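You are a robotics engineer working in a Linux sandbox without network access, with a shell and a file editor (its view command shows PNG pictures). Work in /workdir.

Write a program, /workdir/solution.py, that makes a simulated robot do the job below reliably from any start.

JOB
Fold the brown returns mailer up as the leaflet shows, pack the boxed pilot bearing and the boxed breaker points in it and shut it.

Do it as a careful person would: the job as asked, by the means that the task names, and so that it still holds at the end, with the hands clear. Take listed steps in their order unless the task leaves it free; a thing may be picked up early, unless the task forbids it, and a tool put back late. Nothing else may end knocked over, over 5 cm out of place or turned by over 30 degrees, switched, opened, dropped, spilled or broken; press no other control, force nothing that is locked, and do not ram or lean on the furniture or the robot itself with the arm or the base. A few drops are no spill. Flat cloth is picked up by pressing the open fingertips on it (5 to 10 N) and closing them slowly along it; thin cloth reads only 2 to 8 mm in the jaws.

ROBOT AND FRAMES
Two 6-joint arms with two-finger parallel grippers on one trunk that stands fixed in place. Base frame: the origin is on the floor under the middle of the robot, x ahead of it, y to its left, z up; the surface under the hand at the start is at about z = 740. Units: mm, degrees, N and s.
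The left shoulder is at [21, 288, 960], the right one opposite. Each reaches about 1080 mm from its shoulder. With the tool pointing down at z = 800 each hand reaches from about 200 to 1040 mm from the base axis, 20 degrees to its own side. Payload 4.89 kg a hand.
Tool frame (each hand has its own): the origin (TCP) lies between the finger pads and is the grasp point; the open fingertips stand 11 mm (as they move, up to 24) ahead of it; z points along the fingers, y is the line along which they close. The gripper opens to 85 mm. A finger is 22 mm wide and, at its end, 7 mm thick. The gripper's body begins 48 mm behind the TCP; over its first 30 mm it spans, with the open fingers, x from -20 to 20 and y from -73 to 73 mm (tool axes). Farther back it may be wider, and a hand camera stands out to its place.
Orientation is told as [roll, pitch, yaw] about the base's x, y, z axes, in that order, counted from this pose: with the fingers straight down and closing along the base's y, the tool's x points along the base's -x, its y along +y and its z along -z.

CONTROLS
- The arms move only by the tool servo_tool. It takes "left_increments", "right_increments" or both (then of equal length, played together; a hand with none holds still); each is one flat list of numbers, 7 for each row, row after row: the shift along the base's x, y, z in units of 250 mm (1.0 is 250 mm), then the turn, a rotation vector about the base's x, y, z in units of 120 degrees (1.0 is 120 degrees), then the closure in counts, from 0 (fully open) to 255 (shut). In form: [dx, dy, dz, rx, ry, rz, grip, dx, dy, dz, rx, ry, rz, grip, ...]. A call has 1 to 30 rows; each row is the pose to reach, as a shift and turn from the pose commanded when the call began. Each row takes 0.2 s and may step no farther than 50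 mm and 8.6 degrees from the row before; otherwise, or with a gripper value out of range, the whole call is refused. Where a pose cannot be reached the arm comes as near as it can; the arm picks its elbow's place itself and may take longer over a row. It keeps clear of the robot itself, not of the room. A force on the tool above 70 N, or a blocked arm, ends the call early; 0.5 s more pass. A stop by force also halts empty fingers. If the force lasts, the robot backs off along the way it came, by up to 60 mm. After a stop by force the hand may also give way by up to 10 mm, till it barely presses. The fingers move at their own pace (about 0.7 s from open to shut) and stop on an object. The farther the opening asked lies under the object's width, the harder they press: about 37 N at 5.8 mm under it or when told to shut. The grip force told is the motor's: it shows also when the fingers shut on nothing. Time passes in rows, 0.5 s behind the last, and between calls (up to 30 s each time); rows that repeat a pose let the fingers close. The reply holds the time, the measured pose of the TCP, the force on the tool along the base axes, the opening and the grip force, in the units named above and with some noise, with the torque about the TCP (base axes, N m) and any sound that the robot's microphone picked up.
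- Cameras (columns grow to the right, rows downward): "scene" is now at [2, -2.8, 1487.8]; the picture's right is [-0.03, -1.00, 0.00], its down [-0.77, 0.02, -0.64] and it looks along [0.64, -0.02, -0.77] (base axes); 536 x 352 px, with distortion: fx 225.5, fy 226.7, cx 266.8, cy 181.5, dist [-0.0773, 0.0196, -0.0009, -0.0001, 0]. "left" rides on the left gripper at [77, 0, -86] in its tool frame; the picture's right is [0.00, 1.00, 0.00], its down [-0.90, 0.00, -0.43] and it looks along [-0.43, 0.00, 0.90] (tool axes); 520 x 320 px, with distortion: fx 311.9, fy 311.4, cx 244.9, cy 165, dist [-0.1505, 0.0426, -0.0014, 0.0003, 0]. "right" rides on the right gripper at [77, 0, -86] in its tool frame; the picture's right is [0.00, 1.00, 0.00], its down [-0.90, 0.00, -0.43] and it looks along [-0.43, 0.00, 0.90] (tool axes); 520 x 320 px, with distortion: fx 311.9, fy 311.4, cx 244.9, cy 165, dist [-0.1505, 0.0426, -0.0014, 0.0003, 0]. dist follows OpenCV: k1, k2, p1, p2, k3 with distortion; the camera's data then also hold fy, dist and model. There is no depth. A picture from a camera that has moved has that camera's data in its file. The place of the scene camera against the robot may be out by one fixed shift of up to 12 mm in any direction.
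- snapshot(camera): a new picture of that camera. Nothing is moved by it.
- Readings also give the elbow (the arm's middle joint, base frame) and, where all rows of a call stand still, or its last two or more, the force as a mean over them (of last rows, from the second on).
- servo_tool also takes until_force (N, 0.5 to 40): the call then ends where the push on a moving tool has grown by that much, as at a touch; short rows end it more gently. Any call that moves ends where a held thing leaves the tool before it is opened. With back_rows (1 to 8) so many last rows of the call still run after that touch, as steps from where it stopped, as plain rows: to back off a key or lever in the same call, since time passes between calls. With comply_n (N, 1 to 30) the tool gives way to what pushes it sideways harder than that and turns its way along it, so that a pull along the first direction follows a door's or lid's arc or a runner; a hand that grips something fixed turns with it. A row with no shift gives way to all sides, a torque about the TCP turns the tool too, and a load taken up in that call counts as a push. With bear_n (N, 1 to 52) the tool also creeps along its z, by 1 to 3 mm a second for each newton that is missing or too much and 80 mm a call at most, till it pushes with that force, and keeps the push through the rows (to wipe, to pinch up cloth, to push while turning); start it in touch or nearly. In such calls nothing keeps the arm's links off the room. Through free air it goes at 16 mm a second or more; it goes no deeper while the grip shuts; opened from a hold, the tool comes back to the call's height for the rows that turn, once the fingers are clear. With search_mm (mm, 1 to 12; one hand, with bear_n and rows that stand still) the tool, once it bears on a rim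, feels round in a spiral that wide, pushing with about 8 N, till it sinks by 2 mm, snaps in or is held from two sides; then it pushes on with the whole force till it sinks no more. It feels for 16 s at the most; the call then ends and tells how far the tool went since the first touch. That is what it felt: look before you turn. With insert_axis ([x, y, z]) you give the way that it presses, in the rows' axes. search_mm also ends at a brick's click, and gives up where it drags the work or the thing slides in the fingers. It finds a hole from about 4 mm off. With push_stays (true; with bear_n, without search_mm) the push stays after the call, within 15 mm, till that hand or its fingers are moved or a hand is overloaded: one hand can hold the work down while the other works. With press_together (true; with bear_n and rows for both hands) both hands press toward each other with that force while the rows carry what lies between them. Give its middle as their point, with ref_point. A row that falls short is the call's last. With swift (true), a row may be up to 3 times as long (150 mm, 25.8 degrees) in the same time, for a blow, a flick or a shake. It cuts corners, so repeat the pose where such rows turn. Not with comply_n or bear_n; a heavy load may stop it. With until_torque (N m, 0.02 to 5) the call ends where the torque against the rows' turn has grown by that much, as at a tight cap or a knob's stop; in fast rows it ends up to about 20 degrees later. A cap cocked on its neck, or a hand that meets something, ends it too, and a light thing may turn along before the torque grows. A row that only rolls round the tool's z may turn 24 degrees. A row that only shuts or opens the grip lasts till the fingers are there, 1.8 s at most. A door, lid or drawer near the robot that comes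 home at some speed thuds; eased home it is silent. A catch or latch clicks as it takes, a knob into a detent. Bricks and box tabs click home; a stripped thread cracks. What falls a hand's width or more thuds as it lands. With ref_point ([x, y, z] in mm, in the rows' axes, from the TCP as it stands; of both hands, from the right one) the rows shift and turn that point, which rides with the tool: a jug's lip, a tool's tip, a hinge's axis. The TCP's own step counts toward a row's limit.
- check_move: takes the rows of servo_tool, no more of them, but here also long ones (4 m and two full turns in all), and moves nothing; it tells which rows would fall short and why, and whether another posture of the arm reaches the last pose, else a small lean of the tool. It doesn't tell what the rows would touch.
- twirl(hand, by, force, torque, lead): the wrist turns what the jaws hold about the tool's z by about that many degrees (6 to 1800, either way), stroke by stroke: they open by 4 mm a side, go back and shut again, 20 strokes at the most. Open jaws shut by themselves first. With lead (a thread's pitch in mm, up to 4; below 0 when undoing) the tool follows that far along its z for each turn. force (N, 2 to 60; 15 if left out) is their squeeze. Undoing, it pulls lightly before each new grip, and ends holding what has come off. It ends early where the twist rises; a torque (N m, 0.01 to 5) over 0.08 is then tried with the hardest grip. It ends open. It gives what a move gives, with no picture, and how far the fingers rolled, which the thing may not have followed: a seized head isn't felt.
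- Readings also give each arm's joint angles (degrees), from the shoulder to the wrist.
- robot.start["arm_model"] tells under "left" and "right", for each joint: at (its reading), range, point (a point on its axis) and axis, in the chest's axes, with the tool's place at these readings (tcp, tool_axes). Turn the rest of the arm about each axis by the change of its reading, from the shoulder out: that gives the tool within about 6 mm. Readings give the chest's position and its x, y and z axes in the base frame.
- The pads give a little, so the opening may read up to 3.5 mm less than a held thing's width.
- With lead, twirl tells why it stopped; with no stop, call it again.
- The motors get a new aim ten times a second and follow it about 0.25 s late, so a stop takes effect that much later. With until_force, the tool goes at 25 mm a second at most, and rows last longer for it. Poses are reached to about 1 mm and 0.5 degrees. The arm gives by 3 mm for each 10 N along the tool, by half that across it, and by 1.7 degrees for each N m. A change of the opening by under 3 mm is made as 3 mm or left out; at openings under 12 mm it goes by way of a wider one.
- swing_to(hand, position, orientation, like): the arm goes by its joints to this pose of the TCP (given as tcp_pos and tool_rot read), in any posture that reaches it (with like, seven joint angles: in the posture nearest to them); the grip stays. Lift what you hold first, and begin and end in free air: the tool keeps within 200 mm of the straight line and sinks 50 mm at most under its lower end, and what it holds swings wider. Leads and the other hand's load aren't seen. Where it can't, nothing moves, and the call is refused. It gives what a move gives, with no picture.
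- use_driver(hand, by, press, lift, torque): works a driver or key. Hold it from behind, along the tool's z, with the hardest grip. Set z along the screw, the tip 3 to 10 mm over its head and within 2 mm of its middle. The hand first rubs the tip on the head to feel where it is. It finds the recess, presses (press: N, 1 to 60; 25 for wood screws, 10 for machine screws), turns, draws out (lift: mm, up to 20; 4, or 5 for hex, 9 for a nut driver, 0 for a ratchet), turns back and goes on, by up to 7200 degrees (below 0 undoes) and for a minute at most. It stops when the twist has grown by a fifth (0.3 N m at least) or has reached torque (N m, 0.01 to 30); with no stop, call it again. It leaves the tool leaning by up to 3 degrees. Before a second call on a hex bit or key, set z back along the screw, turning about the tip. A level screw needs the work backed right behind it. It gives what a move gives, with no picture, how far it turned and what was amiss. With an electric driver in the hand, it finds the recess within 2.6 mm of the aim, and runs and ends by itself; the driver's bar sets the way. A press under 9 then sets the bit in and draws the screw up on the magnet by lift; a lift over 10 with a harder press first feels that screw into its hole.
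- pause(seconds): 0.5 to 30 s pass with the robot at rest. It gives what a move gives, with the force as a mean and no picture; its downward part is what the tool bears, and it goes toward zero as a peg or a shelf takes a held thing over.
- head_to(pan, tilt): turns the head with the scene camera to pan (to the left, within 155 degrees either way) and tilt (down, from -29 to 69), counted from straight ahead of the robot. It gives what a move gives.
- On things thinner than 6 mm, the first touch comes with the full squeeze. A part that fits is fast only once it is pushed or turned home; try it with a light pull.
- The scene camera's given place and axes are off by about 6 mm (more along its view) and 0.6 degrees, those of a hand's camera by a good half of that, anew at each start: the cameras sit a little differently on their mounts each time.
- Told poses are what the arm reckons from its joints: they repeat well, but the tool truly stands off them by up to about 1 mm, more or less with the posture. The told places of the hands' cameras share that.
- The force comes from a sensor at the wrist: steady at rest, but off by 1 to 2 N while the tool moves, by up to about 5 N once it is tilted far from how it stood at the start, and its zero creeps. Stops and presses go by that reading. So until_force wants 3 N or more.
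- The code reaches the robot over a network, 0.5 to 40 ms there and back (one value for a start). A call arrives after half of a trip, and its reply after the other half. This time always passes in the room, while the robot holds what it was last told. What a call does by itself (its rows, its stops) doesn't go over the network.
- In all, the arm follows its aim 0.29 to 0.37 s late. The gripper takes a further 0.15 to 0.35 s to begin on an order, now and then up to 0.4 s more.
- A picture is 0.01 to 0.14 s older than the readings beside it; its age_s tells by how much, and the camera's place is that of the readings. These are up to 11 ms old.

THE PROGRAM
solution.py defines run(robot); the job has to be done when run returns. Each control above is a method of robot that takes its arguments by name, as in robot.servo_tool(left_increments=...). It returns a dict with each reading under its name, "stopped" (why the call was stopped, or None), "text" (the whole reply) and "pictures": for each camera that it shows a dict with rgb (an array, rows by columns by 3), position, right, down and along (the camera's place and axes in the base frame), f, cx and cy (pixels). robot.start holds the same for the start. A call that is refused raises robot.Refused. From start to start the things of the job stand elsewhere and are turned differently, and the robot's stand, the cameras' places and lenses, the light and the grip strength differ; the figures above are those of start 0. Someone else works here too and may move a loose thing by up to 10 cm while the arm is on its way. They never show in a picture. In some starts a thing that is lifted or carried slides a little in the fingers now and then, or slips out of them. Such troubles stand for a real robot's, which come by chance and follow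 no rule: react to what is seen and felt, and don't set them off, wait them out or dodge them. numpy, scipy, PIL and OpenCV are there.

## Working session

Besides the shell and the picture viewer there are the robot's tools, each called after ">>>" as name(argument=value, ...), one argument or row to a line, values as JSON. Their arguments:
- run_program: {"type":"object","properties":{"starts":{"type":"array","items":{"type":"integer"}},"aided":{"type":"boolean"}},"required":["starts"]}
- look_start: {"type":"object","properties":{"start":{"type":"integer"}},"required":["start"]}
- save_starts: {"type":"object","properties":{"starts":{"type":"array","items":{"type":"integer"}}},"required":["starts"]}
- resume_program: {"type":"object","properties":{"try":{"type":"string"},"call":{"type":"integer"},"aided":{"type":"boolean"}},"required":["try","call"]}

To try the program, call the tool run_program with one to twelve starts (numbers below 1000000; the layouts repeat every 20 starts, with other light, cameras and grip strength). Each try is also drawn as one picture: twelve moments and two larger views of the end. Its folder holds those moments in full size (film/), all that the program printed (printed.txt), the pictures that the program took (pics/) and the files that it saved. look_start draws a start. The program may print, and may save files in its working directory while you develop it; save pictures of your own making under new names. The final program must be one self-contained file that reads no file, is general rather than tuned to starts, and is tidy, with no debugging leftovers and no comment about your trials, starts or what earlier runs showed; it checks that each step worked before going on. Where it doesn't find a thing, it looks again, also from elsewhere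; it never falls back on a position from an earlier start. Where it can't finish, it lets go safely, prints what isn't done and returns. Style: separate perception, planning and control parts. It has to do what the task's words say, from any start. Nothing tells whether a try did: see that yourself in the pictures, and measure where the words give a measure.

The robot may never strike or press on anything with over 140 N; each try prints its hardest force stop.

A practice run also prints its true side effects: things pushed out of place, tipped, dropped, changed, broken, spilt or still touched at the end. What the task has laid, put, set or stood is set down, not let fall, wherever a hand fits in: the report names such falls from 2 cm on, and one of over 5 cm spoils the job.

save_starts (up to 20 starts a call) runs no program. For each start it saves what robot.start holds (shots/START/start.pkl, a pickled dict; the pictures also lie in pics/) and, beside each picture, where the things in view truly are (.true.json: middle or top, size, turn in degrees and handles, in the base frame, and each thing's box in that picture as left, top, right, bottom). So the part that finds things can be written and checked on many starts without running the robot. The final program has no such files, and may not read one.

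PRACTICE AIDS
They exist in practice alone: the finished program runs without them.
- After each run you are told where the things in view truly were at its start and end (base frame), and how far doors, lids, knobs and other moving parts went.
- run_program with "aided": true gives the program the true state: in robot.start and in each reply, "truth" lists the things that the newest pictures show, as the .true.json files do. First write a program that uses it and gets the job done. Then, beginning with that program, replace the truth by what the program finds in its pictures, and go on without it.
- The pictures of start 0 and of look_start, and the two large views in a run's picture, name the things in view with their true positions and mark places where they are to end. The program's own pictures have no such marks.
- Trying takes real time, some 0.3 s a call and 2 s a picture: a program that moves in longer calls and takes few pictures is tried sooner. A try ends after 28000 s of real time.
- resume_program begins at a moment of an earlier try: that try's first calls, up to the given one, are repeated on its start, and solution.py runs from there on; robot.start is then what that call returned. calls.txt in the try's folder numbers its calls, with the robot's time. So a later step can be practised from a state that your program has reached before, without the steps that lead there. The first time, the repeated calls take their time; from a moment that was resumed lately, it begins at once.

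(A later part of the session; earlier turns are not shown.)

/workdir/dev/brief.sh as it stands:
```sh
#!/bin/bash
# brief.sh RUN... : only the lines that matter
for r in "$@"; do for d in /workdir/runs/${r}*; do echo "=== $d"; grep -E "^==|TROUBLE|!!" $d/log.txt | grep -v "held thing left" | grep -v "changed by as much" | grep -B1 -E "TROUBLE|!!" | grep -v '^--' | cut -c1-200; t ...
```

```bash
cd /workdir; ls; wc -l src/*.py; dev/brief.sh 058 | head -150
```

```text
dev
pics
runs
shots
solution.py
src
start0
  276 src/a_geom.py
  373 src/b_see.py
  357 src/c_plan.py
  139 src/d_control.py
  557 src/e_job.py
 1702 total
=== /workdir/runs/058_start103
PRINT The mailer is folded, packed and shut.
=== /workdir/runs/058_start108
== 2 raise the front wall (call 26)
  !! time_s: 41.0
  TROUBLE a move was cut short (stopped in row 3 (right hand): the force on the tool passed its limit at 70 N (the readings are from after the stop); the commanded pose is now the measured one) t41 L[
PRINT The mailer is folded, packed and shut.
=== /workdir/runs/058_start111
PRINT The mailer is folded, packed and shut.
=== /workdir/runs/058_start112
PRINT The mailer is folded, packed and shut.
=== /workdir/runs/058_start113
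PRINT The mailer is folded, packed and shut.
=== /workdir/runs/058_start114
PRINT The mailer is folded, packed and shut.
```

```bash
cd /workdir; cat src/a_geom.py src/b_see.py
```

```text
"""Folds the returns mailer, packs the two boxed parts into it and shuts it."""
import re
from dataclasses import dataclass, field, replace
from functools import cached_property
from itertools import product, takewhile

import cv2
import numpy as np
from scipy import ndimage
from scipy.optimize import least_squares
from scipy.spatial import KDTree
from scipy.spatial.transform import Rotation

# ======================================================================================
# Geometry (mm and degrees)
# ======================================================================================


def vec(*values):
    return np.array(values, float)


EX, EY, EZ = vec(1, 0, 0), vec(0, 1, 0), vec(0, 0, 1)
TOOL_DOWN = np.diag([-1.0, 1.0, -1.0])
SIDES = {"left": 1, "right": -1}
OTHER = {"left": "right", "right": "left"}
TABLE = 740.0


def unit(v):
    return v / np.linalg.norm(v)


def sind(angle):
    return np.sin(np.radians(angle))


def cosd(angle):
    return np.cos(np.radians(angle))


def wrap(angle, period=360.0):
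    return (angle + period / 2) % period - period / 2


def turn(axis, angle):
    return Rotation.from_rotvec(unit(np.asarray(axis, float)) * np.radians(angle)).as_matrix()


def ramp(value, start, end):
    """0 up to `start`, 1 from `end` on, linear between."""
    return float(np.clip((value - start) / (end - start), 0.0, 1.0))


def sweep(start, end, step):
    """Values from just after `start` up to `end`, at most `step` apart."""
    count = max(1, int(np.ceil(abs(end - start) / step)))
    return np.linspace(start, end, count + 1)[1:]


@dataclass(frozen=True)
class Frame:
    """A place and a set of axes (the columns of `axes`) in the base frame."""

    origin: np.ndarray
    axes: np.ndarray

    @staticmethod
    def flat(x, y, z, yaw):
        return Frame(vec(x, y, z), turn(EZ, yaw))

    @property
    def yaw(self):
        return float(np.degrees(np.arctan2(self.axes[1, 0], self.axes[0, 0])))

    def at(self, *point):
        return self.origin + self.axes @ vec(*point)

    def place(self, points):
        return self.origin + np.asarray(points, float) @ self.axes.T

    def local(self, points):
        return (np.asarray(points, float) - self.origin) @ self.axes

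    def near(self, other, distance, angle, period=360.0):
        close = np.linalg.norm((self.origin - other.origin)[:2]) < distance
        return close and abs(wrap(self.yaw - other.yaw, period)) < angle

    def child(self, origin, axes):
        return Frame(self.place(origin), self.axes @ axes)


@dataclass(frozen=True)
class Pose:
    """A tool pose with the opening of the jaws."""

    position: np.ndarray
    axes: np.ndarray
    opening: float

    def moved(self, shift):
        return replace(self, position=self.position + shift)

    def backed(self, distance):
        return self.moved(-distance * self.axes[:, 2])

    def opened(self, opening):
        return replace(self, opening=opening)


def tool_axes(pointing, camera_side):
    """Tool axes with the fingers along `pointing` and the camera toward `camera_side`."""
    z = unit(pointing)
    x = unit(camera_side - z * (camera_side @ z))
    return np.column_stack([x, np.cross(z, x), z])


def tip_length(opening):
    """How far the fingertips stand ahead of the TCP: the fingers swing on links."""
    return float(np.sqrt(57.5**2 - (opening / 2 - 5.7) ** 2) - 33.1)


def tip_pose(point, axes, opening, x=0.0, y=0.0):
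    """The pose that puts the spot (x, y) of the fingertips' plane at `point`."""
    return Pose(point - axes @ vec(x, y, tip_length(opening)), axes, opening)


# --------------------------------------------------------------------------------------
# The mailer as a tree of hinged panels.  Mailer frame: origin on the table under the
# middle of the floor, X toward the lid, Y to the left.  Panel frame: origin on its
# crease, x from the crease to the free edge, z out of the face that ends up inside.
# --------------------------------------------------------------------------------------

CARD = 3.0
HALF_DEPTH = 51.5
HALF_WIDTH = 88.3
WALL = 63.0
WALL_HALF = 84.9
WALL_TOP = 6.8
INNER_WALL = 61.5
EAR = 47.2
LID = 99.1
LID_HALF = 77.0
WING = 53.9
TUCK = 57.6


@dataclass(frozen=True)
class Panel:
    parent: str
    hinge: tuple
    heading: float
    outline: np.ndarray


def both_halves(half):
    """The outline whose half at y >= 0 is given, from the crease outward."""
    half = np.array(half, float)
    return np.vstack([half * [1, -1], half[::-1]])


def rounded(centre, radius, start, end, count=5):
    return [(centre[0] + radius * cosd(a), centre[1] + radius * sind(a)) for a in np.linspace(start, end, count)]


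def build_panels():
    def flipped(points, sign):
        points = np.array(points, float) * [1, -sign]
        return points if sign < 0 else points[::-1]

    ear = [(0, 1.8), (41.2, 1.8), (EAR, 7.8), (EAR, 45.2), (23, 59.4), (0, 60.8)]
    wing = [(0, 3.4), (8, 4.4), (17, 7.9), (26, 13.9), (35, 21.7), (44, 32.5), (53, 45), (WING, 74.4), (0, 93.3)]
    notch = rounded((WALL, 0), 10, 90, 170)
    tuck = [(0, 72)] + rounded((TUCK - 20, 52), 20, 90, 0)
    panels = {
        "floor": Panel("", (0, 0), 0, both_halves([(-HALF_DEPTH, HALF_WIDTH), (HALF_DEPTH, HALF_WIDTH)])),
        "front": Panel("floor", (-HALF_DEPTH, 0), 180, both_halves([(0, WALL_HALF), (WALL, WALL_HALF)] + notch)),
        "back": Panel("floor", (HALF_DEPTH, 0), 0, both_halves([(0, WALL_HALF), (WALL, WALL_HALF)])),
        "lid": Panel("back", (WALL, 0), 0, both_halves([(0, LID_HALF), (LID, LID_HALF)])),
        "tuck": Panel("lid", (LID, 0), 0, both_halves(tuck)),
    }
    for side, s in SIDES.items():
        panels[side + " front ear"] = Panel("front", (0, -s * WALL_HALF), -s * 90, flipped(ear, -s))
        panels[side + " back ear"] = Panel("back", (0, s * WALL_HALF), s * 90, flipped(ear, s))
        panels[side + " wing"] = Panel("lid", (0, s * LID_HALF), s * 90, flipped(wing, s))
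        panels[side + " outer"] = Panel("floor", (0, s * HALF_WIDTH), s * 90, both_halves([(0, 52.6), (WALL, 52.6)]))
        panels[side + " top"] = Panel(side + " outer", (WALL, 0), 0, both_halves([(0, 48.4), (WALL_TOP, 48.4)]))
        panels[side + " inner"] = Panel(side + " top", (WALL_TOP, 0), 0, both_halves([(0, 48.4), (INNER_WALL, 45.6)]))
    return panels


PANELS = build_panels()
SLABS = {name: np.vstack([np.insert(p.outline, 2, z * CARD, axis=1) for z in (-0.5, 0.5)]) for name, p in PANELS.items()}


@dataclass(frozen=True)
class Mailer:
    """Where the mailer lies and how far each crease is folded."""

    frame: Frame
    angles: dict = field(default_factory=dict)

    def angle(self, name):
        return self.angles.get(name, 0.0)

    def folded(self, changes):
        return Mailer(self.frame, {**self.angles, **changes})

    def placed(self, x, y, yaw):
        return Mailer(Frame.flat(x, y, TABLE, yaw), self.angles)

    def outside(self, point):
        """How far a point lies beyond the walls, seen from above; below 0 within them."""
        return float((np.abs(self.frame.local(point)[:2]) - (HALF_DEPTH, HALF_WIDTH)).max())

    def panel(self, name):
        part = PANELS[name]
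        if not part.parent:
            return self.frame.child(vec(0, 0, CARD / 2), np.eye(3))
        c, s = cosd(part.heading), sind(part.heading)
        ca, sa = cosd(self.angle(name)), sind(self.angle(name))
        axes = np.array([[c * ca, -s, -c * sa], [s * ca, c, -s * sa], [sa, 0.0, ca]])
        return self.panel(part.parent).child(vec(*part.hinge, 0), axes)


def rest_angle(folded_to):
    """Where a crease comes to rest after it has been folded so far."""
    return max(0.0, 0.6 * (folded_to - 15.0))


# --------------------------------------------------------------------------------------
# The parts and the table
# --------------------------------------------------------------------------------------


@dataclass(frozen=True)
class Part:
    """A boxed part: its colour and its sizes (length, width, height) on each face."""

    name: str
    colour: str
    stances: tuple


BEARING = Part("boxed pilot bearing", "blue", ((52, 52, 19), (52, 19, 52)))
POINTS = Part("boxed breaker points", "yellow", ((56, 36, 18), (56, 18, 36), (36, 18, 56)))
PARTS = (POINTS, BEARING)


@dataclass(frozen=True)
class Box:
    """A block about the origin of `frame`."""

    frame: Frame
    size: tuple

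    @property
    def corners(self):
        return self.frame.place(np.array(list(product((-0.5, 0.5), repeat=3))) * self.size)


CELL = 5.0
GRID = np.stack(np.meshgrid(np.arange(250, 1150, CELL), np.arange(-650, 651, CELL), TABLE, indexing="ij"), -1)[:, :, 0]


def grid_cell(points):
    return np.clip(np.rint((points - GRID[0, 0])[..., :2] / CELL).astype(int), 0, np.array(GRID.shape[:2]) - 1)


@dataclass(frozen=True)
class Table:
    """The table's front edge, where the leaflet begins, and each grid cell's distance from all that is not table."""

    front: float
    back: float
    room: np.ndarray
from a_geom import *  # dev
# ======================================================================================
# Perception: colours, outlines and the camera mounts
# ======================================================================================

CAMERAS = ("scene", "left", "right")
MOUNT_SPREAD = {"scene": vec(8, 8, 10, 0.6, 0.6, 0.6), "left": vec(3, 3, 4, 0.4, 0.4, 0.4)}
MOUNT_SPREAD["right"] = MOUNT_SPREAD["left"]
GLARE = 197


def sample(image, pixels, blank=0):
    """The image's values at the given (column, row) places, `blank` outside it."""
    column, row = np.moveaxis(np.rint(np.clip(pixels, -9, 9999)).astype(int), -1, 0)
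    inside = (row >= 0) & (row < image.shape[0]) & (column >= 0) & (column < image.shape[1])
    return np.where(inside, image[row * inside, column * inside], blank)


class Picture:
    """A picture with its pixels sorted by colour.  `kind` is +1 on card, -1 on the table and 0 elsewhere."""

    def __init__(self, camera, data, mounts):
        self.camera, self.mounts = camera, mounts
        axes = np.column_stack([data["right"], data["down"], data["along"]]).astype(float)
        self.told = Frame(vec(*data["position"]), axes)
        self.focal, self.centre, self.lens = vec(data["f"], data["fy"]), vec(data["cx"], data["cy"]), vec(*data["dist"])
        self.rgb = np.asarray(data["rgb"], np.float32)
        self.smooth = cv2.GaussianBlur(self.rgb, (0, 0), 0.8)
        logs = np.log(self.smooth + 4.0)
        self.tint = logs[..., ::2] - logs[..., 1:2]

    def sort(self, table_tint):
        """Sort the pixels by how their red and blue shares differ from those of the table."""
        level = self.smooth[..., 0]
        for radius in (0.14, 0.1, 0.1):
            near = (np.abs(self.tint - table_tint) < radius).all(-1) & (level < GLARE)
            if near.mean() > 0.03:
                table_tint = np.median(self.tint[near], axis=0)
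        red, blue = np.moveaxis(self.tint - table_tint, -1, 0)
        plain = (blue > -0.36) & (blue < 0.15)
        card = (plain & (red > 0.16) & (level > 48)) | (level > GLARE)
        table = plain & ~card & (np.abs(red) < 0.18) & (self.smooth[..., 1] > 14)
        self.kind = card.astype(np.int8) - table.astype(np.int8)
        self.colours = {"yellow": (level > 30) & (blue < -0.36), "blue": (self.smooth[..., 2] > 30) & (blue > 0.4)}
        self.hidden = np.zeros(level.shape, bool)
        return self

    def hide_fingers(self, tool):
        """Blank out the fingers of the hand that carries the camera."""
        inner, tip = tool.opening / 2 - 2, tip_length(tool.opening) + 3
        corners = [(x, y, tip) for x in (-14, 14) for y in (inner, inner + 14)]
        corners += [(x, y, -45) for x in (-20, 20) for y in (inner, inner + 36)]
        for side in (-1, 1):
            self.hidden |= self.cover([Frame(tool.position, tool.axes).place(np.array(corners) * [1, side, 1])])
        self.kind[self.hidden] = 0

    def keep_to(self, table):
        """Trust the colour of card only in front of the table top: the floor and the leaflet look much the same."""
        x, y, _ = np.moveaxis(self.on_level(np.dstack(np.indices(self.kind.shape)[::-1]), TABLE), -1, 0)
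        self.kind[(self.kind > 0) & ((x < table.front + 10) | (x > table.back) | (np.abs(y) > 560))] = 0

    def cover(self, solids):
        """The pixels that these convex solids, each given by its corners, cover."""
        mask = np.zeros(self.kind.shape, np.uint8)
        for corners in solids:
            pixels = np.clip(self.project(corners), -3000, 3000)
            cv2.fillConvexPoly(mask, cv2.convexHull((pixels * 8).astype(np.int32)), 1, shift=3)
        return mask > 0

    @property
    def frame(self):
        mount = self.mounts[self.camera]
        return self.told.child(mount[:3], Rotation.from_rotvec(mount[3:], degrees=True).as_matrix())

    def project(self, points):
        local = self.frame.local(points)
        flat = local[..., :2] / np.maximum(local[..., 2:], 15.0)
        x, y = np.moveaxis(flat, -1, 0)
        k1, k2, p1, p2, k3 = self.lens
        r2 = np.minimum(x * x + y * y, 4.0)
        skew = np.stack([2 * p1 * x * y + p2 * (r2 + 2 * x * x), p1 * (r2 + 2 * y * y) + 2 * p2 * x * y], -1)
        return (flat * (1 + r2 * (k1 + r2 * (k2 + r2 * k3)))[..., None] + skew) * self.focal + self.centre

    def on_level(self, pixels, height):
        """The points at this height that are seen at `pixels`."""
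        lens = np.array([[self.focal[0], 0, self.centre[0]], [0, self.focal[1], self.centre[1]], [0, 0, 1]])
        flat = cv2.undistortPoints(np.reshape(pixels, (-1, 1, 2)).astype(float), lens, self.lens)[:, 0]
        rays = np.insert(flat, 2, 1.0, axis=1) @ self.frame.axes.T
        points = self.frame.origin + rays * (height - self.frame.origin[2]) / np.minimum(rays[:, 2:], -0.01)
        return points.reshape(*np.shape(pixels)[:-1], 3)

    @cached_property
    def edges(self):
        """Where card meets table, to a fraction of a pixel, with the normals that point to the table."""
        card = (self.kind > 0).astype(np.uint8)
        soft = cv2.GaussianBlur(card.astype(np.float32), (0, 0), 1.3)
        rows, columns = np.nonzero(card > cv2.erode(card, cv2.getStructuringElement(cv2.MORPH_CROSS, (3, 3))))
        normals = -np.column_stack([cv2.Sobel(soft, -1, *order)[rows, columns] for order in ((1, 0), (0, 1))])
        normals /= np.maximum(np.linalg.norm(normals, axis=1, keepdims=True), 1e-6)
        points = np.column_stack([columns, rows]) + 0.5 * normals
        clean = np.ones(len(points), bool)
        for distance in (2.5, 3.5):
            clean &= sample(self.kind, points - distance * normals) > 0
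            clean &= sample(self.kind, points + distance * normals) < 0
        points, normals = points[clean], normals[clean]
        steps = np.linspace(-3, 3, 13)
        columns, rows = np.moveaxis(points[:, None] + steps[:, None] * normals[:, None], -1, 0)
        profile = np.stack([ndimage.map_coordinates(self.rgb[..., c], [rows, columns], order=1) for c in range(3)], -1)
        contrast = profile[:, :1] - profile[:, -1:]
        share = ((profile - profile[:, -1:]) * contrast).sum(-1) / np.maximum((contrast**2).sum(-1), 1.0)
        shift = 0.5 * (np.clip(share, 0, 1).sum(1) - 0.5) - 3.0
        return points + shift[:, None] * normals, normals


# --------------------------------------------------------------------------------------
# The mailer's outline in pictures
# --------------------------------------------------------------------------------------


def rim_samples(outline, spacing=6.0):
    """Points along a counter-clockwise outline, and their outward normals."""
    points, normals = [], []
    for a, b in zip(outline, np.roll(outline, -1, axis=0)):
        count = int(np.linalg.norm(b - a) / spacing + 0.5)
        points += [(*(a + (b - a) * (k + 0.5) / count), 0) for k in range(count)]
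        normals += [unit(vec(b[1] - a[1], a[0] - b[0], 0)) for _ in range(count)]
    return np.array(points), np.array(normals)


RIMS = {name: rim_samples(panel.outline) for name, panel in PANELS.items()}


def rims(mailer):
    """The rim points of all panels with the normals of the rim and of the face there."""
    parts = []
    for name, (points, normals) in RIMS.items():
        panel = mailer.panel(name)
        parts.append((panel.place(points), normals @ panel.axes.T, np.tile(panel.axes[:, 2], (len(points), 1))))
    return [np.vstack(column) for column in zip(*parts)]


def silhouette(mailer, picture):
    return picture.cover([mailer.panel(name).place(slab) for name, slab in SLABS.items()])


def coverage(mailer, pictures):
    """How much more card than table the mailer would cover, in square millimetres."""
    total = 0.0
    for picture in pictures:
        scale = np.linalg.norm(mailer.frame.origin - picture.frame.origin) / picture.focal[0]
        total += picture.kind[silhouette(mailer, picture)].sum(dtype=int) * scale**2
    return total


class Outline:
    """Those rim points of the mailer that form its outline in one picture."""

    def __init__(self, mailer, picture):
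        points, normals, faces = rims(mailer)
        sight = picture.frame.origin - points
        corner = -np.sign((sight * normals).sum(1) * (sight * faces).sum(1))[:, None]
        points = points + corner * faces * CARD / 2
        pixels = picture.project(points)
        across = (picture.project(points + np.cross(faces, normals)) - pixels)[:, ::-1] * [1, -1]
        across *= np.sign(((picture.project(points + normals + corner * faces) - pixels) * across).sum(1))[:, None]
        across /= np.maximum(np.linalg.norm(across, axis=1, keepdims=True), 1e-9)
        depth = picture.frame.local(points)[:, 2]
        self.index = np.flatnonzero(~sample(silhouette(mailer, picture), pixels + 2.5 * across, True) & (depth > 40))
        self.picture, self.corner = picture, corner[self.index]
        self.points, self.pixels, self.across = points[self.index], pixels[self.index], across[self.index]
        self.scale = picture.focal[0] / depth[self.index]

    def pair(self, reach):
        """Give each point its nearest edge, weighted down where that lies over `reach` millimetres off."""
        points, normals = self.picture.edges
        self.goal, self.weight = self.pixels, np.zeros(len(self.pixels))
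        if len(points) and len(self.pixels):
            _, nearest = KDTree(np.hstack([points, 10 * normals])).query(np.hstack([self.pixels, 10 * self.across]))
            self.goal = points[nearest]
            gap = (np.linalg.norm(self.goal - self.pixels, axis=1) - 0.4) / np.maximum(reach * self.scale, 0.8)
            alike = (normals[nearest] * self.across).sum(1) > 0.8
            self.weight = alike * np.clip(1 - (gap / 2) ** 2, 0, 1)
        return self

    def errors(self, points, faces, bloom):
        pixels = self.picture.project(points[self.index] + self.corner * faces[self.index] * CARD / 2)
        return self.weight * (((pixels - self.goal) * self.across).sum(1) + bloom)

    def votes(self):
        """How many points lie on an edge, and how many have table within or card beyond them."""
        reach = (2.5 + 2.5 * self.scale)[:, None] * self.across
        wrong = (sample(self.picture.kind, self.pixels - reach) < 0) | (sample(self.picture.kind, self.pixels + reach) > 0)
        right = self.pair(1.5).weight > 0.3
        return right.sum(), (wrong & ~right).sum()


def fit_mailer(guess, pictures, creases=(), cameras=()):
    """Move the mailer, the named creases and the named cameras till the outlines lie on the edges."""
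    mounts = pictures[0].mounts
    spread = np.concatenate(
        [vec(30, 30, 15), np.full(len(creases), 12.0), np.full(len(pictures), 0.3), *[MOUNT_SPREAD[c] for c in cameras]]
    )

    def apply(values):
        pose, bends, blooms, errors = np.split(values * spread, np.cumsum([3, len(creases), len(pictures)]))
        mounts.update(zip(cameras, errors.reshape(-1, 6)))
        frame = Frame.flat(*guess.frame.origin + vec(*pose[:2], 0), guess.frame.yaw + pose[2])
        return Mailer(frame, guess.angles).folded({c: guess.angle(c) + b for c, b in zip(creases, bends)}), blooms

    def errors(values, outlines):
        mailer, blooms = apply(values)
        points, _, faces = rims(mailer)
        return np.concatenate([values] + [o.errors(points, faces, bloom) for o, bloom in zip(outlines, blooms)])

    values = np.concatenate([np.zeros(len(spread) - 6 * len(cameras)), *[mounts[camera] for camera in cameras]]) / spread
    for reach in (14, 10, 7, 5, 3.5, 2.5, 1.5, 1.5):
        outlines = [Outline(apply(values)[0], picture).pair(reach) for picture in pictures]
        now = errors(values, outlines)
        slopes = np.column_stack([errors(values + d, outlines) - now for d in 0.01 * np.eye(len(values))]) / 0.01
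        values = values - np.linalg.lstsq(slopes, now, rcond=None)[0]
    return apply(values)[0]


def calibrate(by_hands, by_scene, pictures):
    """Settle the camera mounts on the flat mailer, given where the hand cameras and the scene camera place it."""
    scene = next(picture for picture in pictures if picture.camera == "scene")
    scene.mounts["scene"][:3] += (by_hands.frame.origin - by_scene.frame.origin) @ scene.told.axes
    return fit_mailer(by_hands, pictures, cameras=CAMERAS)


def agreement(mailer, pictures):
    """The share of the visible outline that the pictures bear out; 0 if little of it is seen."""
    right, wrong = np.sum([Outline(mailer, picture).votes() for picture in pictures], axis=0)
    return right / (right + wrong) if right >= 25 else 0.0


def scan_crease(mailer, name, angles, pictures):
    """The mailer with one crease at whichever of these angles covers most card, if that is clearly more."""
    best = max((mailer.folded({name: angle}) for angle in angles), key=lambda option: coverage(option, pictures))
    log('      scan', name, round(best.angle(name)), round(coverage(best, pictures) - coverage(mailer, pictures)))  # dev
    return best if coverage(best, pictures) > coverage(mailer, pictures) + 400 else mailer


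def fit_creases(guess, pictures, creases):
    """As `fit_mailer`, but a crease goes far from the guess only where the pictures clearly show that."""
    found = fit_mailer(guess, pictures, creases)
    borne_out = [
        name
        for name in creases
        if abs(found.angle(name) - guess.angle(name)) < 10
        or scan_crease(found.folded({name: guess.angle(name)}), name, [found.angle(name)], pictures).angle(name) == found.angle(name)
    ]
    return found if borne_out == list(creases) else fit_mailer(guess, pictures, borne_out)


def search_mailer(guess, pictures, shift, swing):
    """The best place for the mailer's shape within `shift` millimetres and `swing` degrees of the guess."""
    steps = np.arange(-shift, shift + 1, 12.0)
    offsets = np.stack(np.meshgrid(steps, steps, [0.0]), -1).reshape(-1, 1, 3)
    turns = np.arange(-swing, swing + 1, 6.0)
    scores = np.zeros((len(turns), len(offsets)))
    for row, angle in zip(scores, turns):
        mailer = Mailer(Frame.flat(*guess.frame.origin, guess.frame.yaw + angle), guess.angles)
        for picture in pictures:
            outline = Outline(mailer, picture)
            points, outward = outline.points[::3], outline.across[::3] @ picture.frame.axes[:, :2].T
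            for side in (-1, 1):
                row -= side * sample(picture.kind, picture.project(points + side * 11 * outward + offsets)).sum(1)
    best_turn, best_offset = np.unravel_index(scores.argmax(), scores.shape)
    frame = Frame.flat(*guess.frame.origin + offsets[best_offset, 0], guess.frame.yaw + turns[best_turn])
    return Mailer(frame, guess.angles)


def locate_mailer(guess, pictures, creases=(), shift=132.0, swing=48.0):
    """The mailer where the pictures show it, near the guess or farther off; None if they do not."""
    near = fit_creases(guess, pictures, creases)
    share = agreement(near, pictures)
    if share < 0.8:
        far = fit_creases(search_mailer(guess, pictures, shift, swing), pictures, creases)
        if agreement(far, pictures) > share + 0.05:
            near, share = far, agreement(far, pictures)
    log('      share %.2f' % share, [tuple(map(int, Outline(near, p).votes())) for p in pictures])  # dev
    return near if share > 0.55 else None


# --------------------------------------------------------------------------------------
# The boxed parts and the table
# --------------------------------------------------------------------------------------

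COMPASS = np.array([(cosd(a), sind(a)) for a in range(0, 360, 10)]).T


def fit_part(part, hull, picture, level):
    """The resting pose of the part that best fills the hull of pixels, and the misfit in millimetres."""
    seen = (hull @ COMPASS).max(0) + 0.3
    middle = picture.on_level(hull.mean(0), level + 10)
    scale = np.linalg.norm(middle - picture.frame.origin) / picture.focal[0]

    def errors(values, size):
        box = Box(Frame.flat(*values[:2], level + size[2] / 2, values[2]), size)
        return scale * ((picture.project(box.corners) @ COMPASS).max(0) - seen + values[3])

    fits = []
    for penalty, size in zip((0.0, 0.3, 0.3), part.stances):
        for yaw in (0, 45, 90, 135):
            bounds = (vec(-np.inf, -np.inf, -np.inf, -1.5), vec(np.inf, np.inf, np.inf, 1.5))
            fit = least_squares(errors, vec(*middle[:2], yaw, 0), bounds=bounds, loss="soft_l1", args=(size,), max_nfev=25)
            box = Box(Frame.flat(*fit.x[:2], level + size[2] / 2, fit.x[2]), size)
            fits.append((np.abs(fit.fun).mean() + penalty * max(scale, 1.0), box))
    misfit, box = min(fits, key=lambda fit: fit[0])
    return box, misfit / max(scale, 1.0)


def find_part(part, picture, mailer):
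    """The part as it lies on the table or on the mailer's flaps, or None if the picture does not show it."""
    carton = ndimage.binary_dilation(silhouette(mailer, picture), iterations=2)
    coloured = picture.colours[part.colour] & ~picture.hidden
    mask = coloured
    # The print cuts a box's colour into pieces, up to some 6 mm apart.
    bridge = max(1, round(3.0 * picture.focal[0] / (picture.frame.origin[2] - TABLE)))
    if part.colour == "yellow":
        # In glare the yellow box is as pale as the card.
        mask = ndimage.binary_opening(coloured | ((picture.kind > 0) & ~carton), iterations=1)
        mask &= ~ndimage.binary_fill_holes(ndimage.binary_dilation(picture.colours["blue"], iterations=bridge + 1))
    count, labels = cv2.connectedComponents(ndimage.binary_dilation(mask, iterations=bridge).astype(np.uint8))
    found = []
    for label in np.flatnonzero(np.bincount(labels[mask], minlength=count) > 30):
        hull = cv2.convexHull(np.argwhere(mask & (labels == label))[:, ::-1].astype(np.int32))[:, 0]
        place = picture.on_level(hull.mean(0), TABLE + 10)
        area = cv2.contourArea(hull) * (np.linalg.norm(place - picture.frame.origin) / picture.focal[0]) ** 2
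        inside = cv2.fillConvexPoly(np.zeros(mask.shape, np.uint8), hull, 1) > 0
        ring = ndimage.binary_dilation(inside, iterations=6) & ~ndimage.binary_dilation(inside, iterations=3)
        if 500 < area < 6500 and ((picture.kind < 0) | carton)[ring].mean() > 0.55:
            box, misfit = fit_part(part, hull.astype(float), picture, TABLE)
            if misfit < 2.0:
                found.append((misfit - coloured[inside].mean(), box))
    return min(found, key=lambda entry: entry[0])[1] if found else None


def map_table(picture, mailer):
    """The free table top, taking the mailer and small loose things for free."""
    free = (picture.kind < 0) | ndimage.binary_dilation(silhouette(mailer, picture), iterations=3)
    free = ndimage.binary_fill_holes(ndimage.binary_closing(free, iterations=2))
    cells, bare = sample(free, picture.project(GRID), False), sample(picture.kind, picture.project(GRID)) < 0
    x, y = GRID[:, 0, 0], GRID[0, :, 1]
    front = np.median(x[ndimage.binary_opening(bare).argmax(0)][np.abs(y) < 400])
    cells &= (x >= front)[:, None]
    blocked = ~cells & (x > front + 200)[:, None]
    back = np.percentile(np.where(blocked.any(0), x[blocked.argmax(0)], x[-1])[np.abs(y) < 130], 10)
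    return Table(front, back, ndimage.distance_transform_edt(np.pad(cells, 1))[1:-1, 1:-1] * CELL)


class Eyes:
    """The three cameras, with what is known of the errors of their mounts."""

    def __init__(self, robot, hands):
        self.robot, self.hands, self.table = robot, hands, None
        self.mounts = {camera: np.zeros(6) for camera in CAMERAS}
        first = Picture("scene", robot.start["pictures"]["scene"], self.mounts)
        ahead = GRID[(np.abs(GRID[..., 0] - 660) < 130) & (np.abs(GRID[..., 1]) < 500)]
        self.table_tint = vec(*[np.nanmedian(sample(first.tint[..., c], first.project(ahead), np.nan)) for c in (0, 1)])

    def take(self, *cameras):
        pictures = []
        for camera in cameras:
            data = self.robot.snapshot(camera=camera)["pictures"][camera]
            picture = Picture(camera, data, self.mounts).sort(self.table_tint)
            if camera in SIDES:
                picture.hide_fingers(self.hands.measured(camera))
            if self.table:
                picture.keep_to(self.table)
            pictures.append(picture)
        return pictures
```

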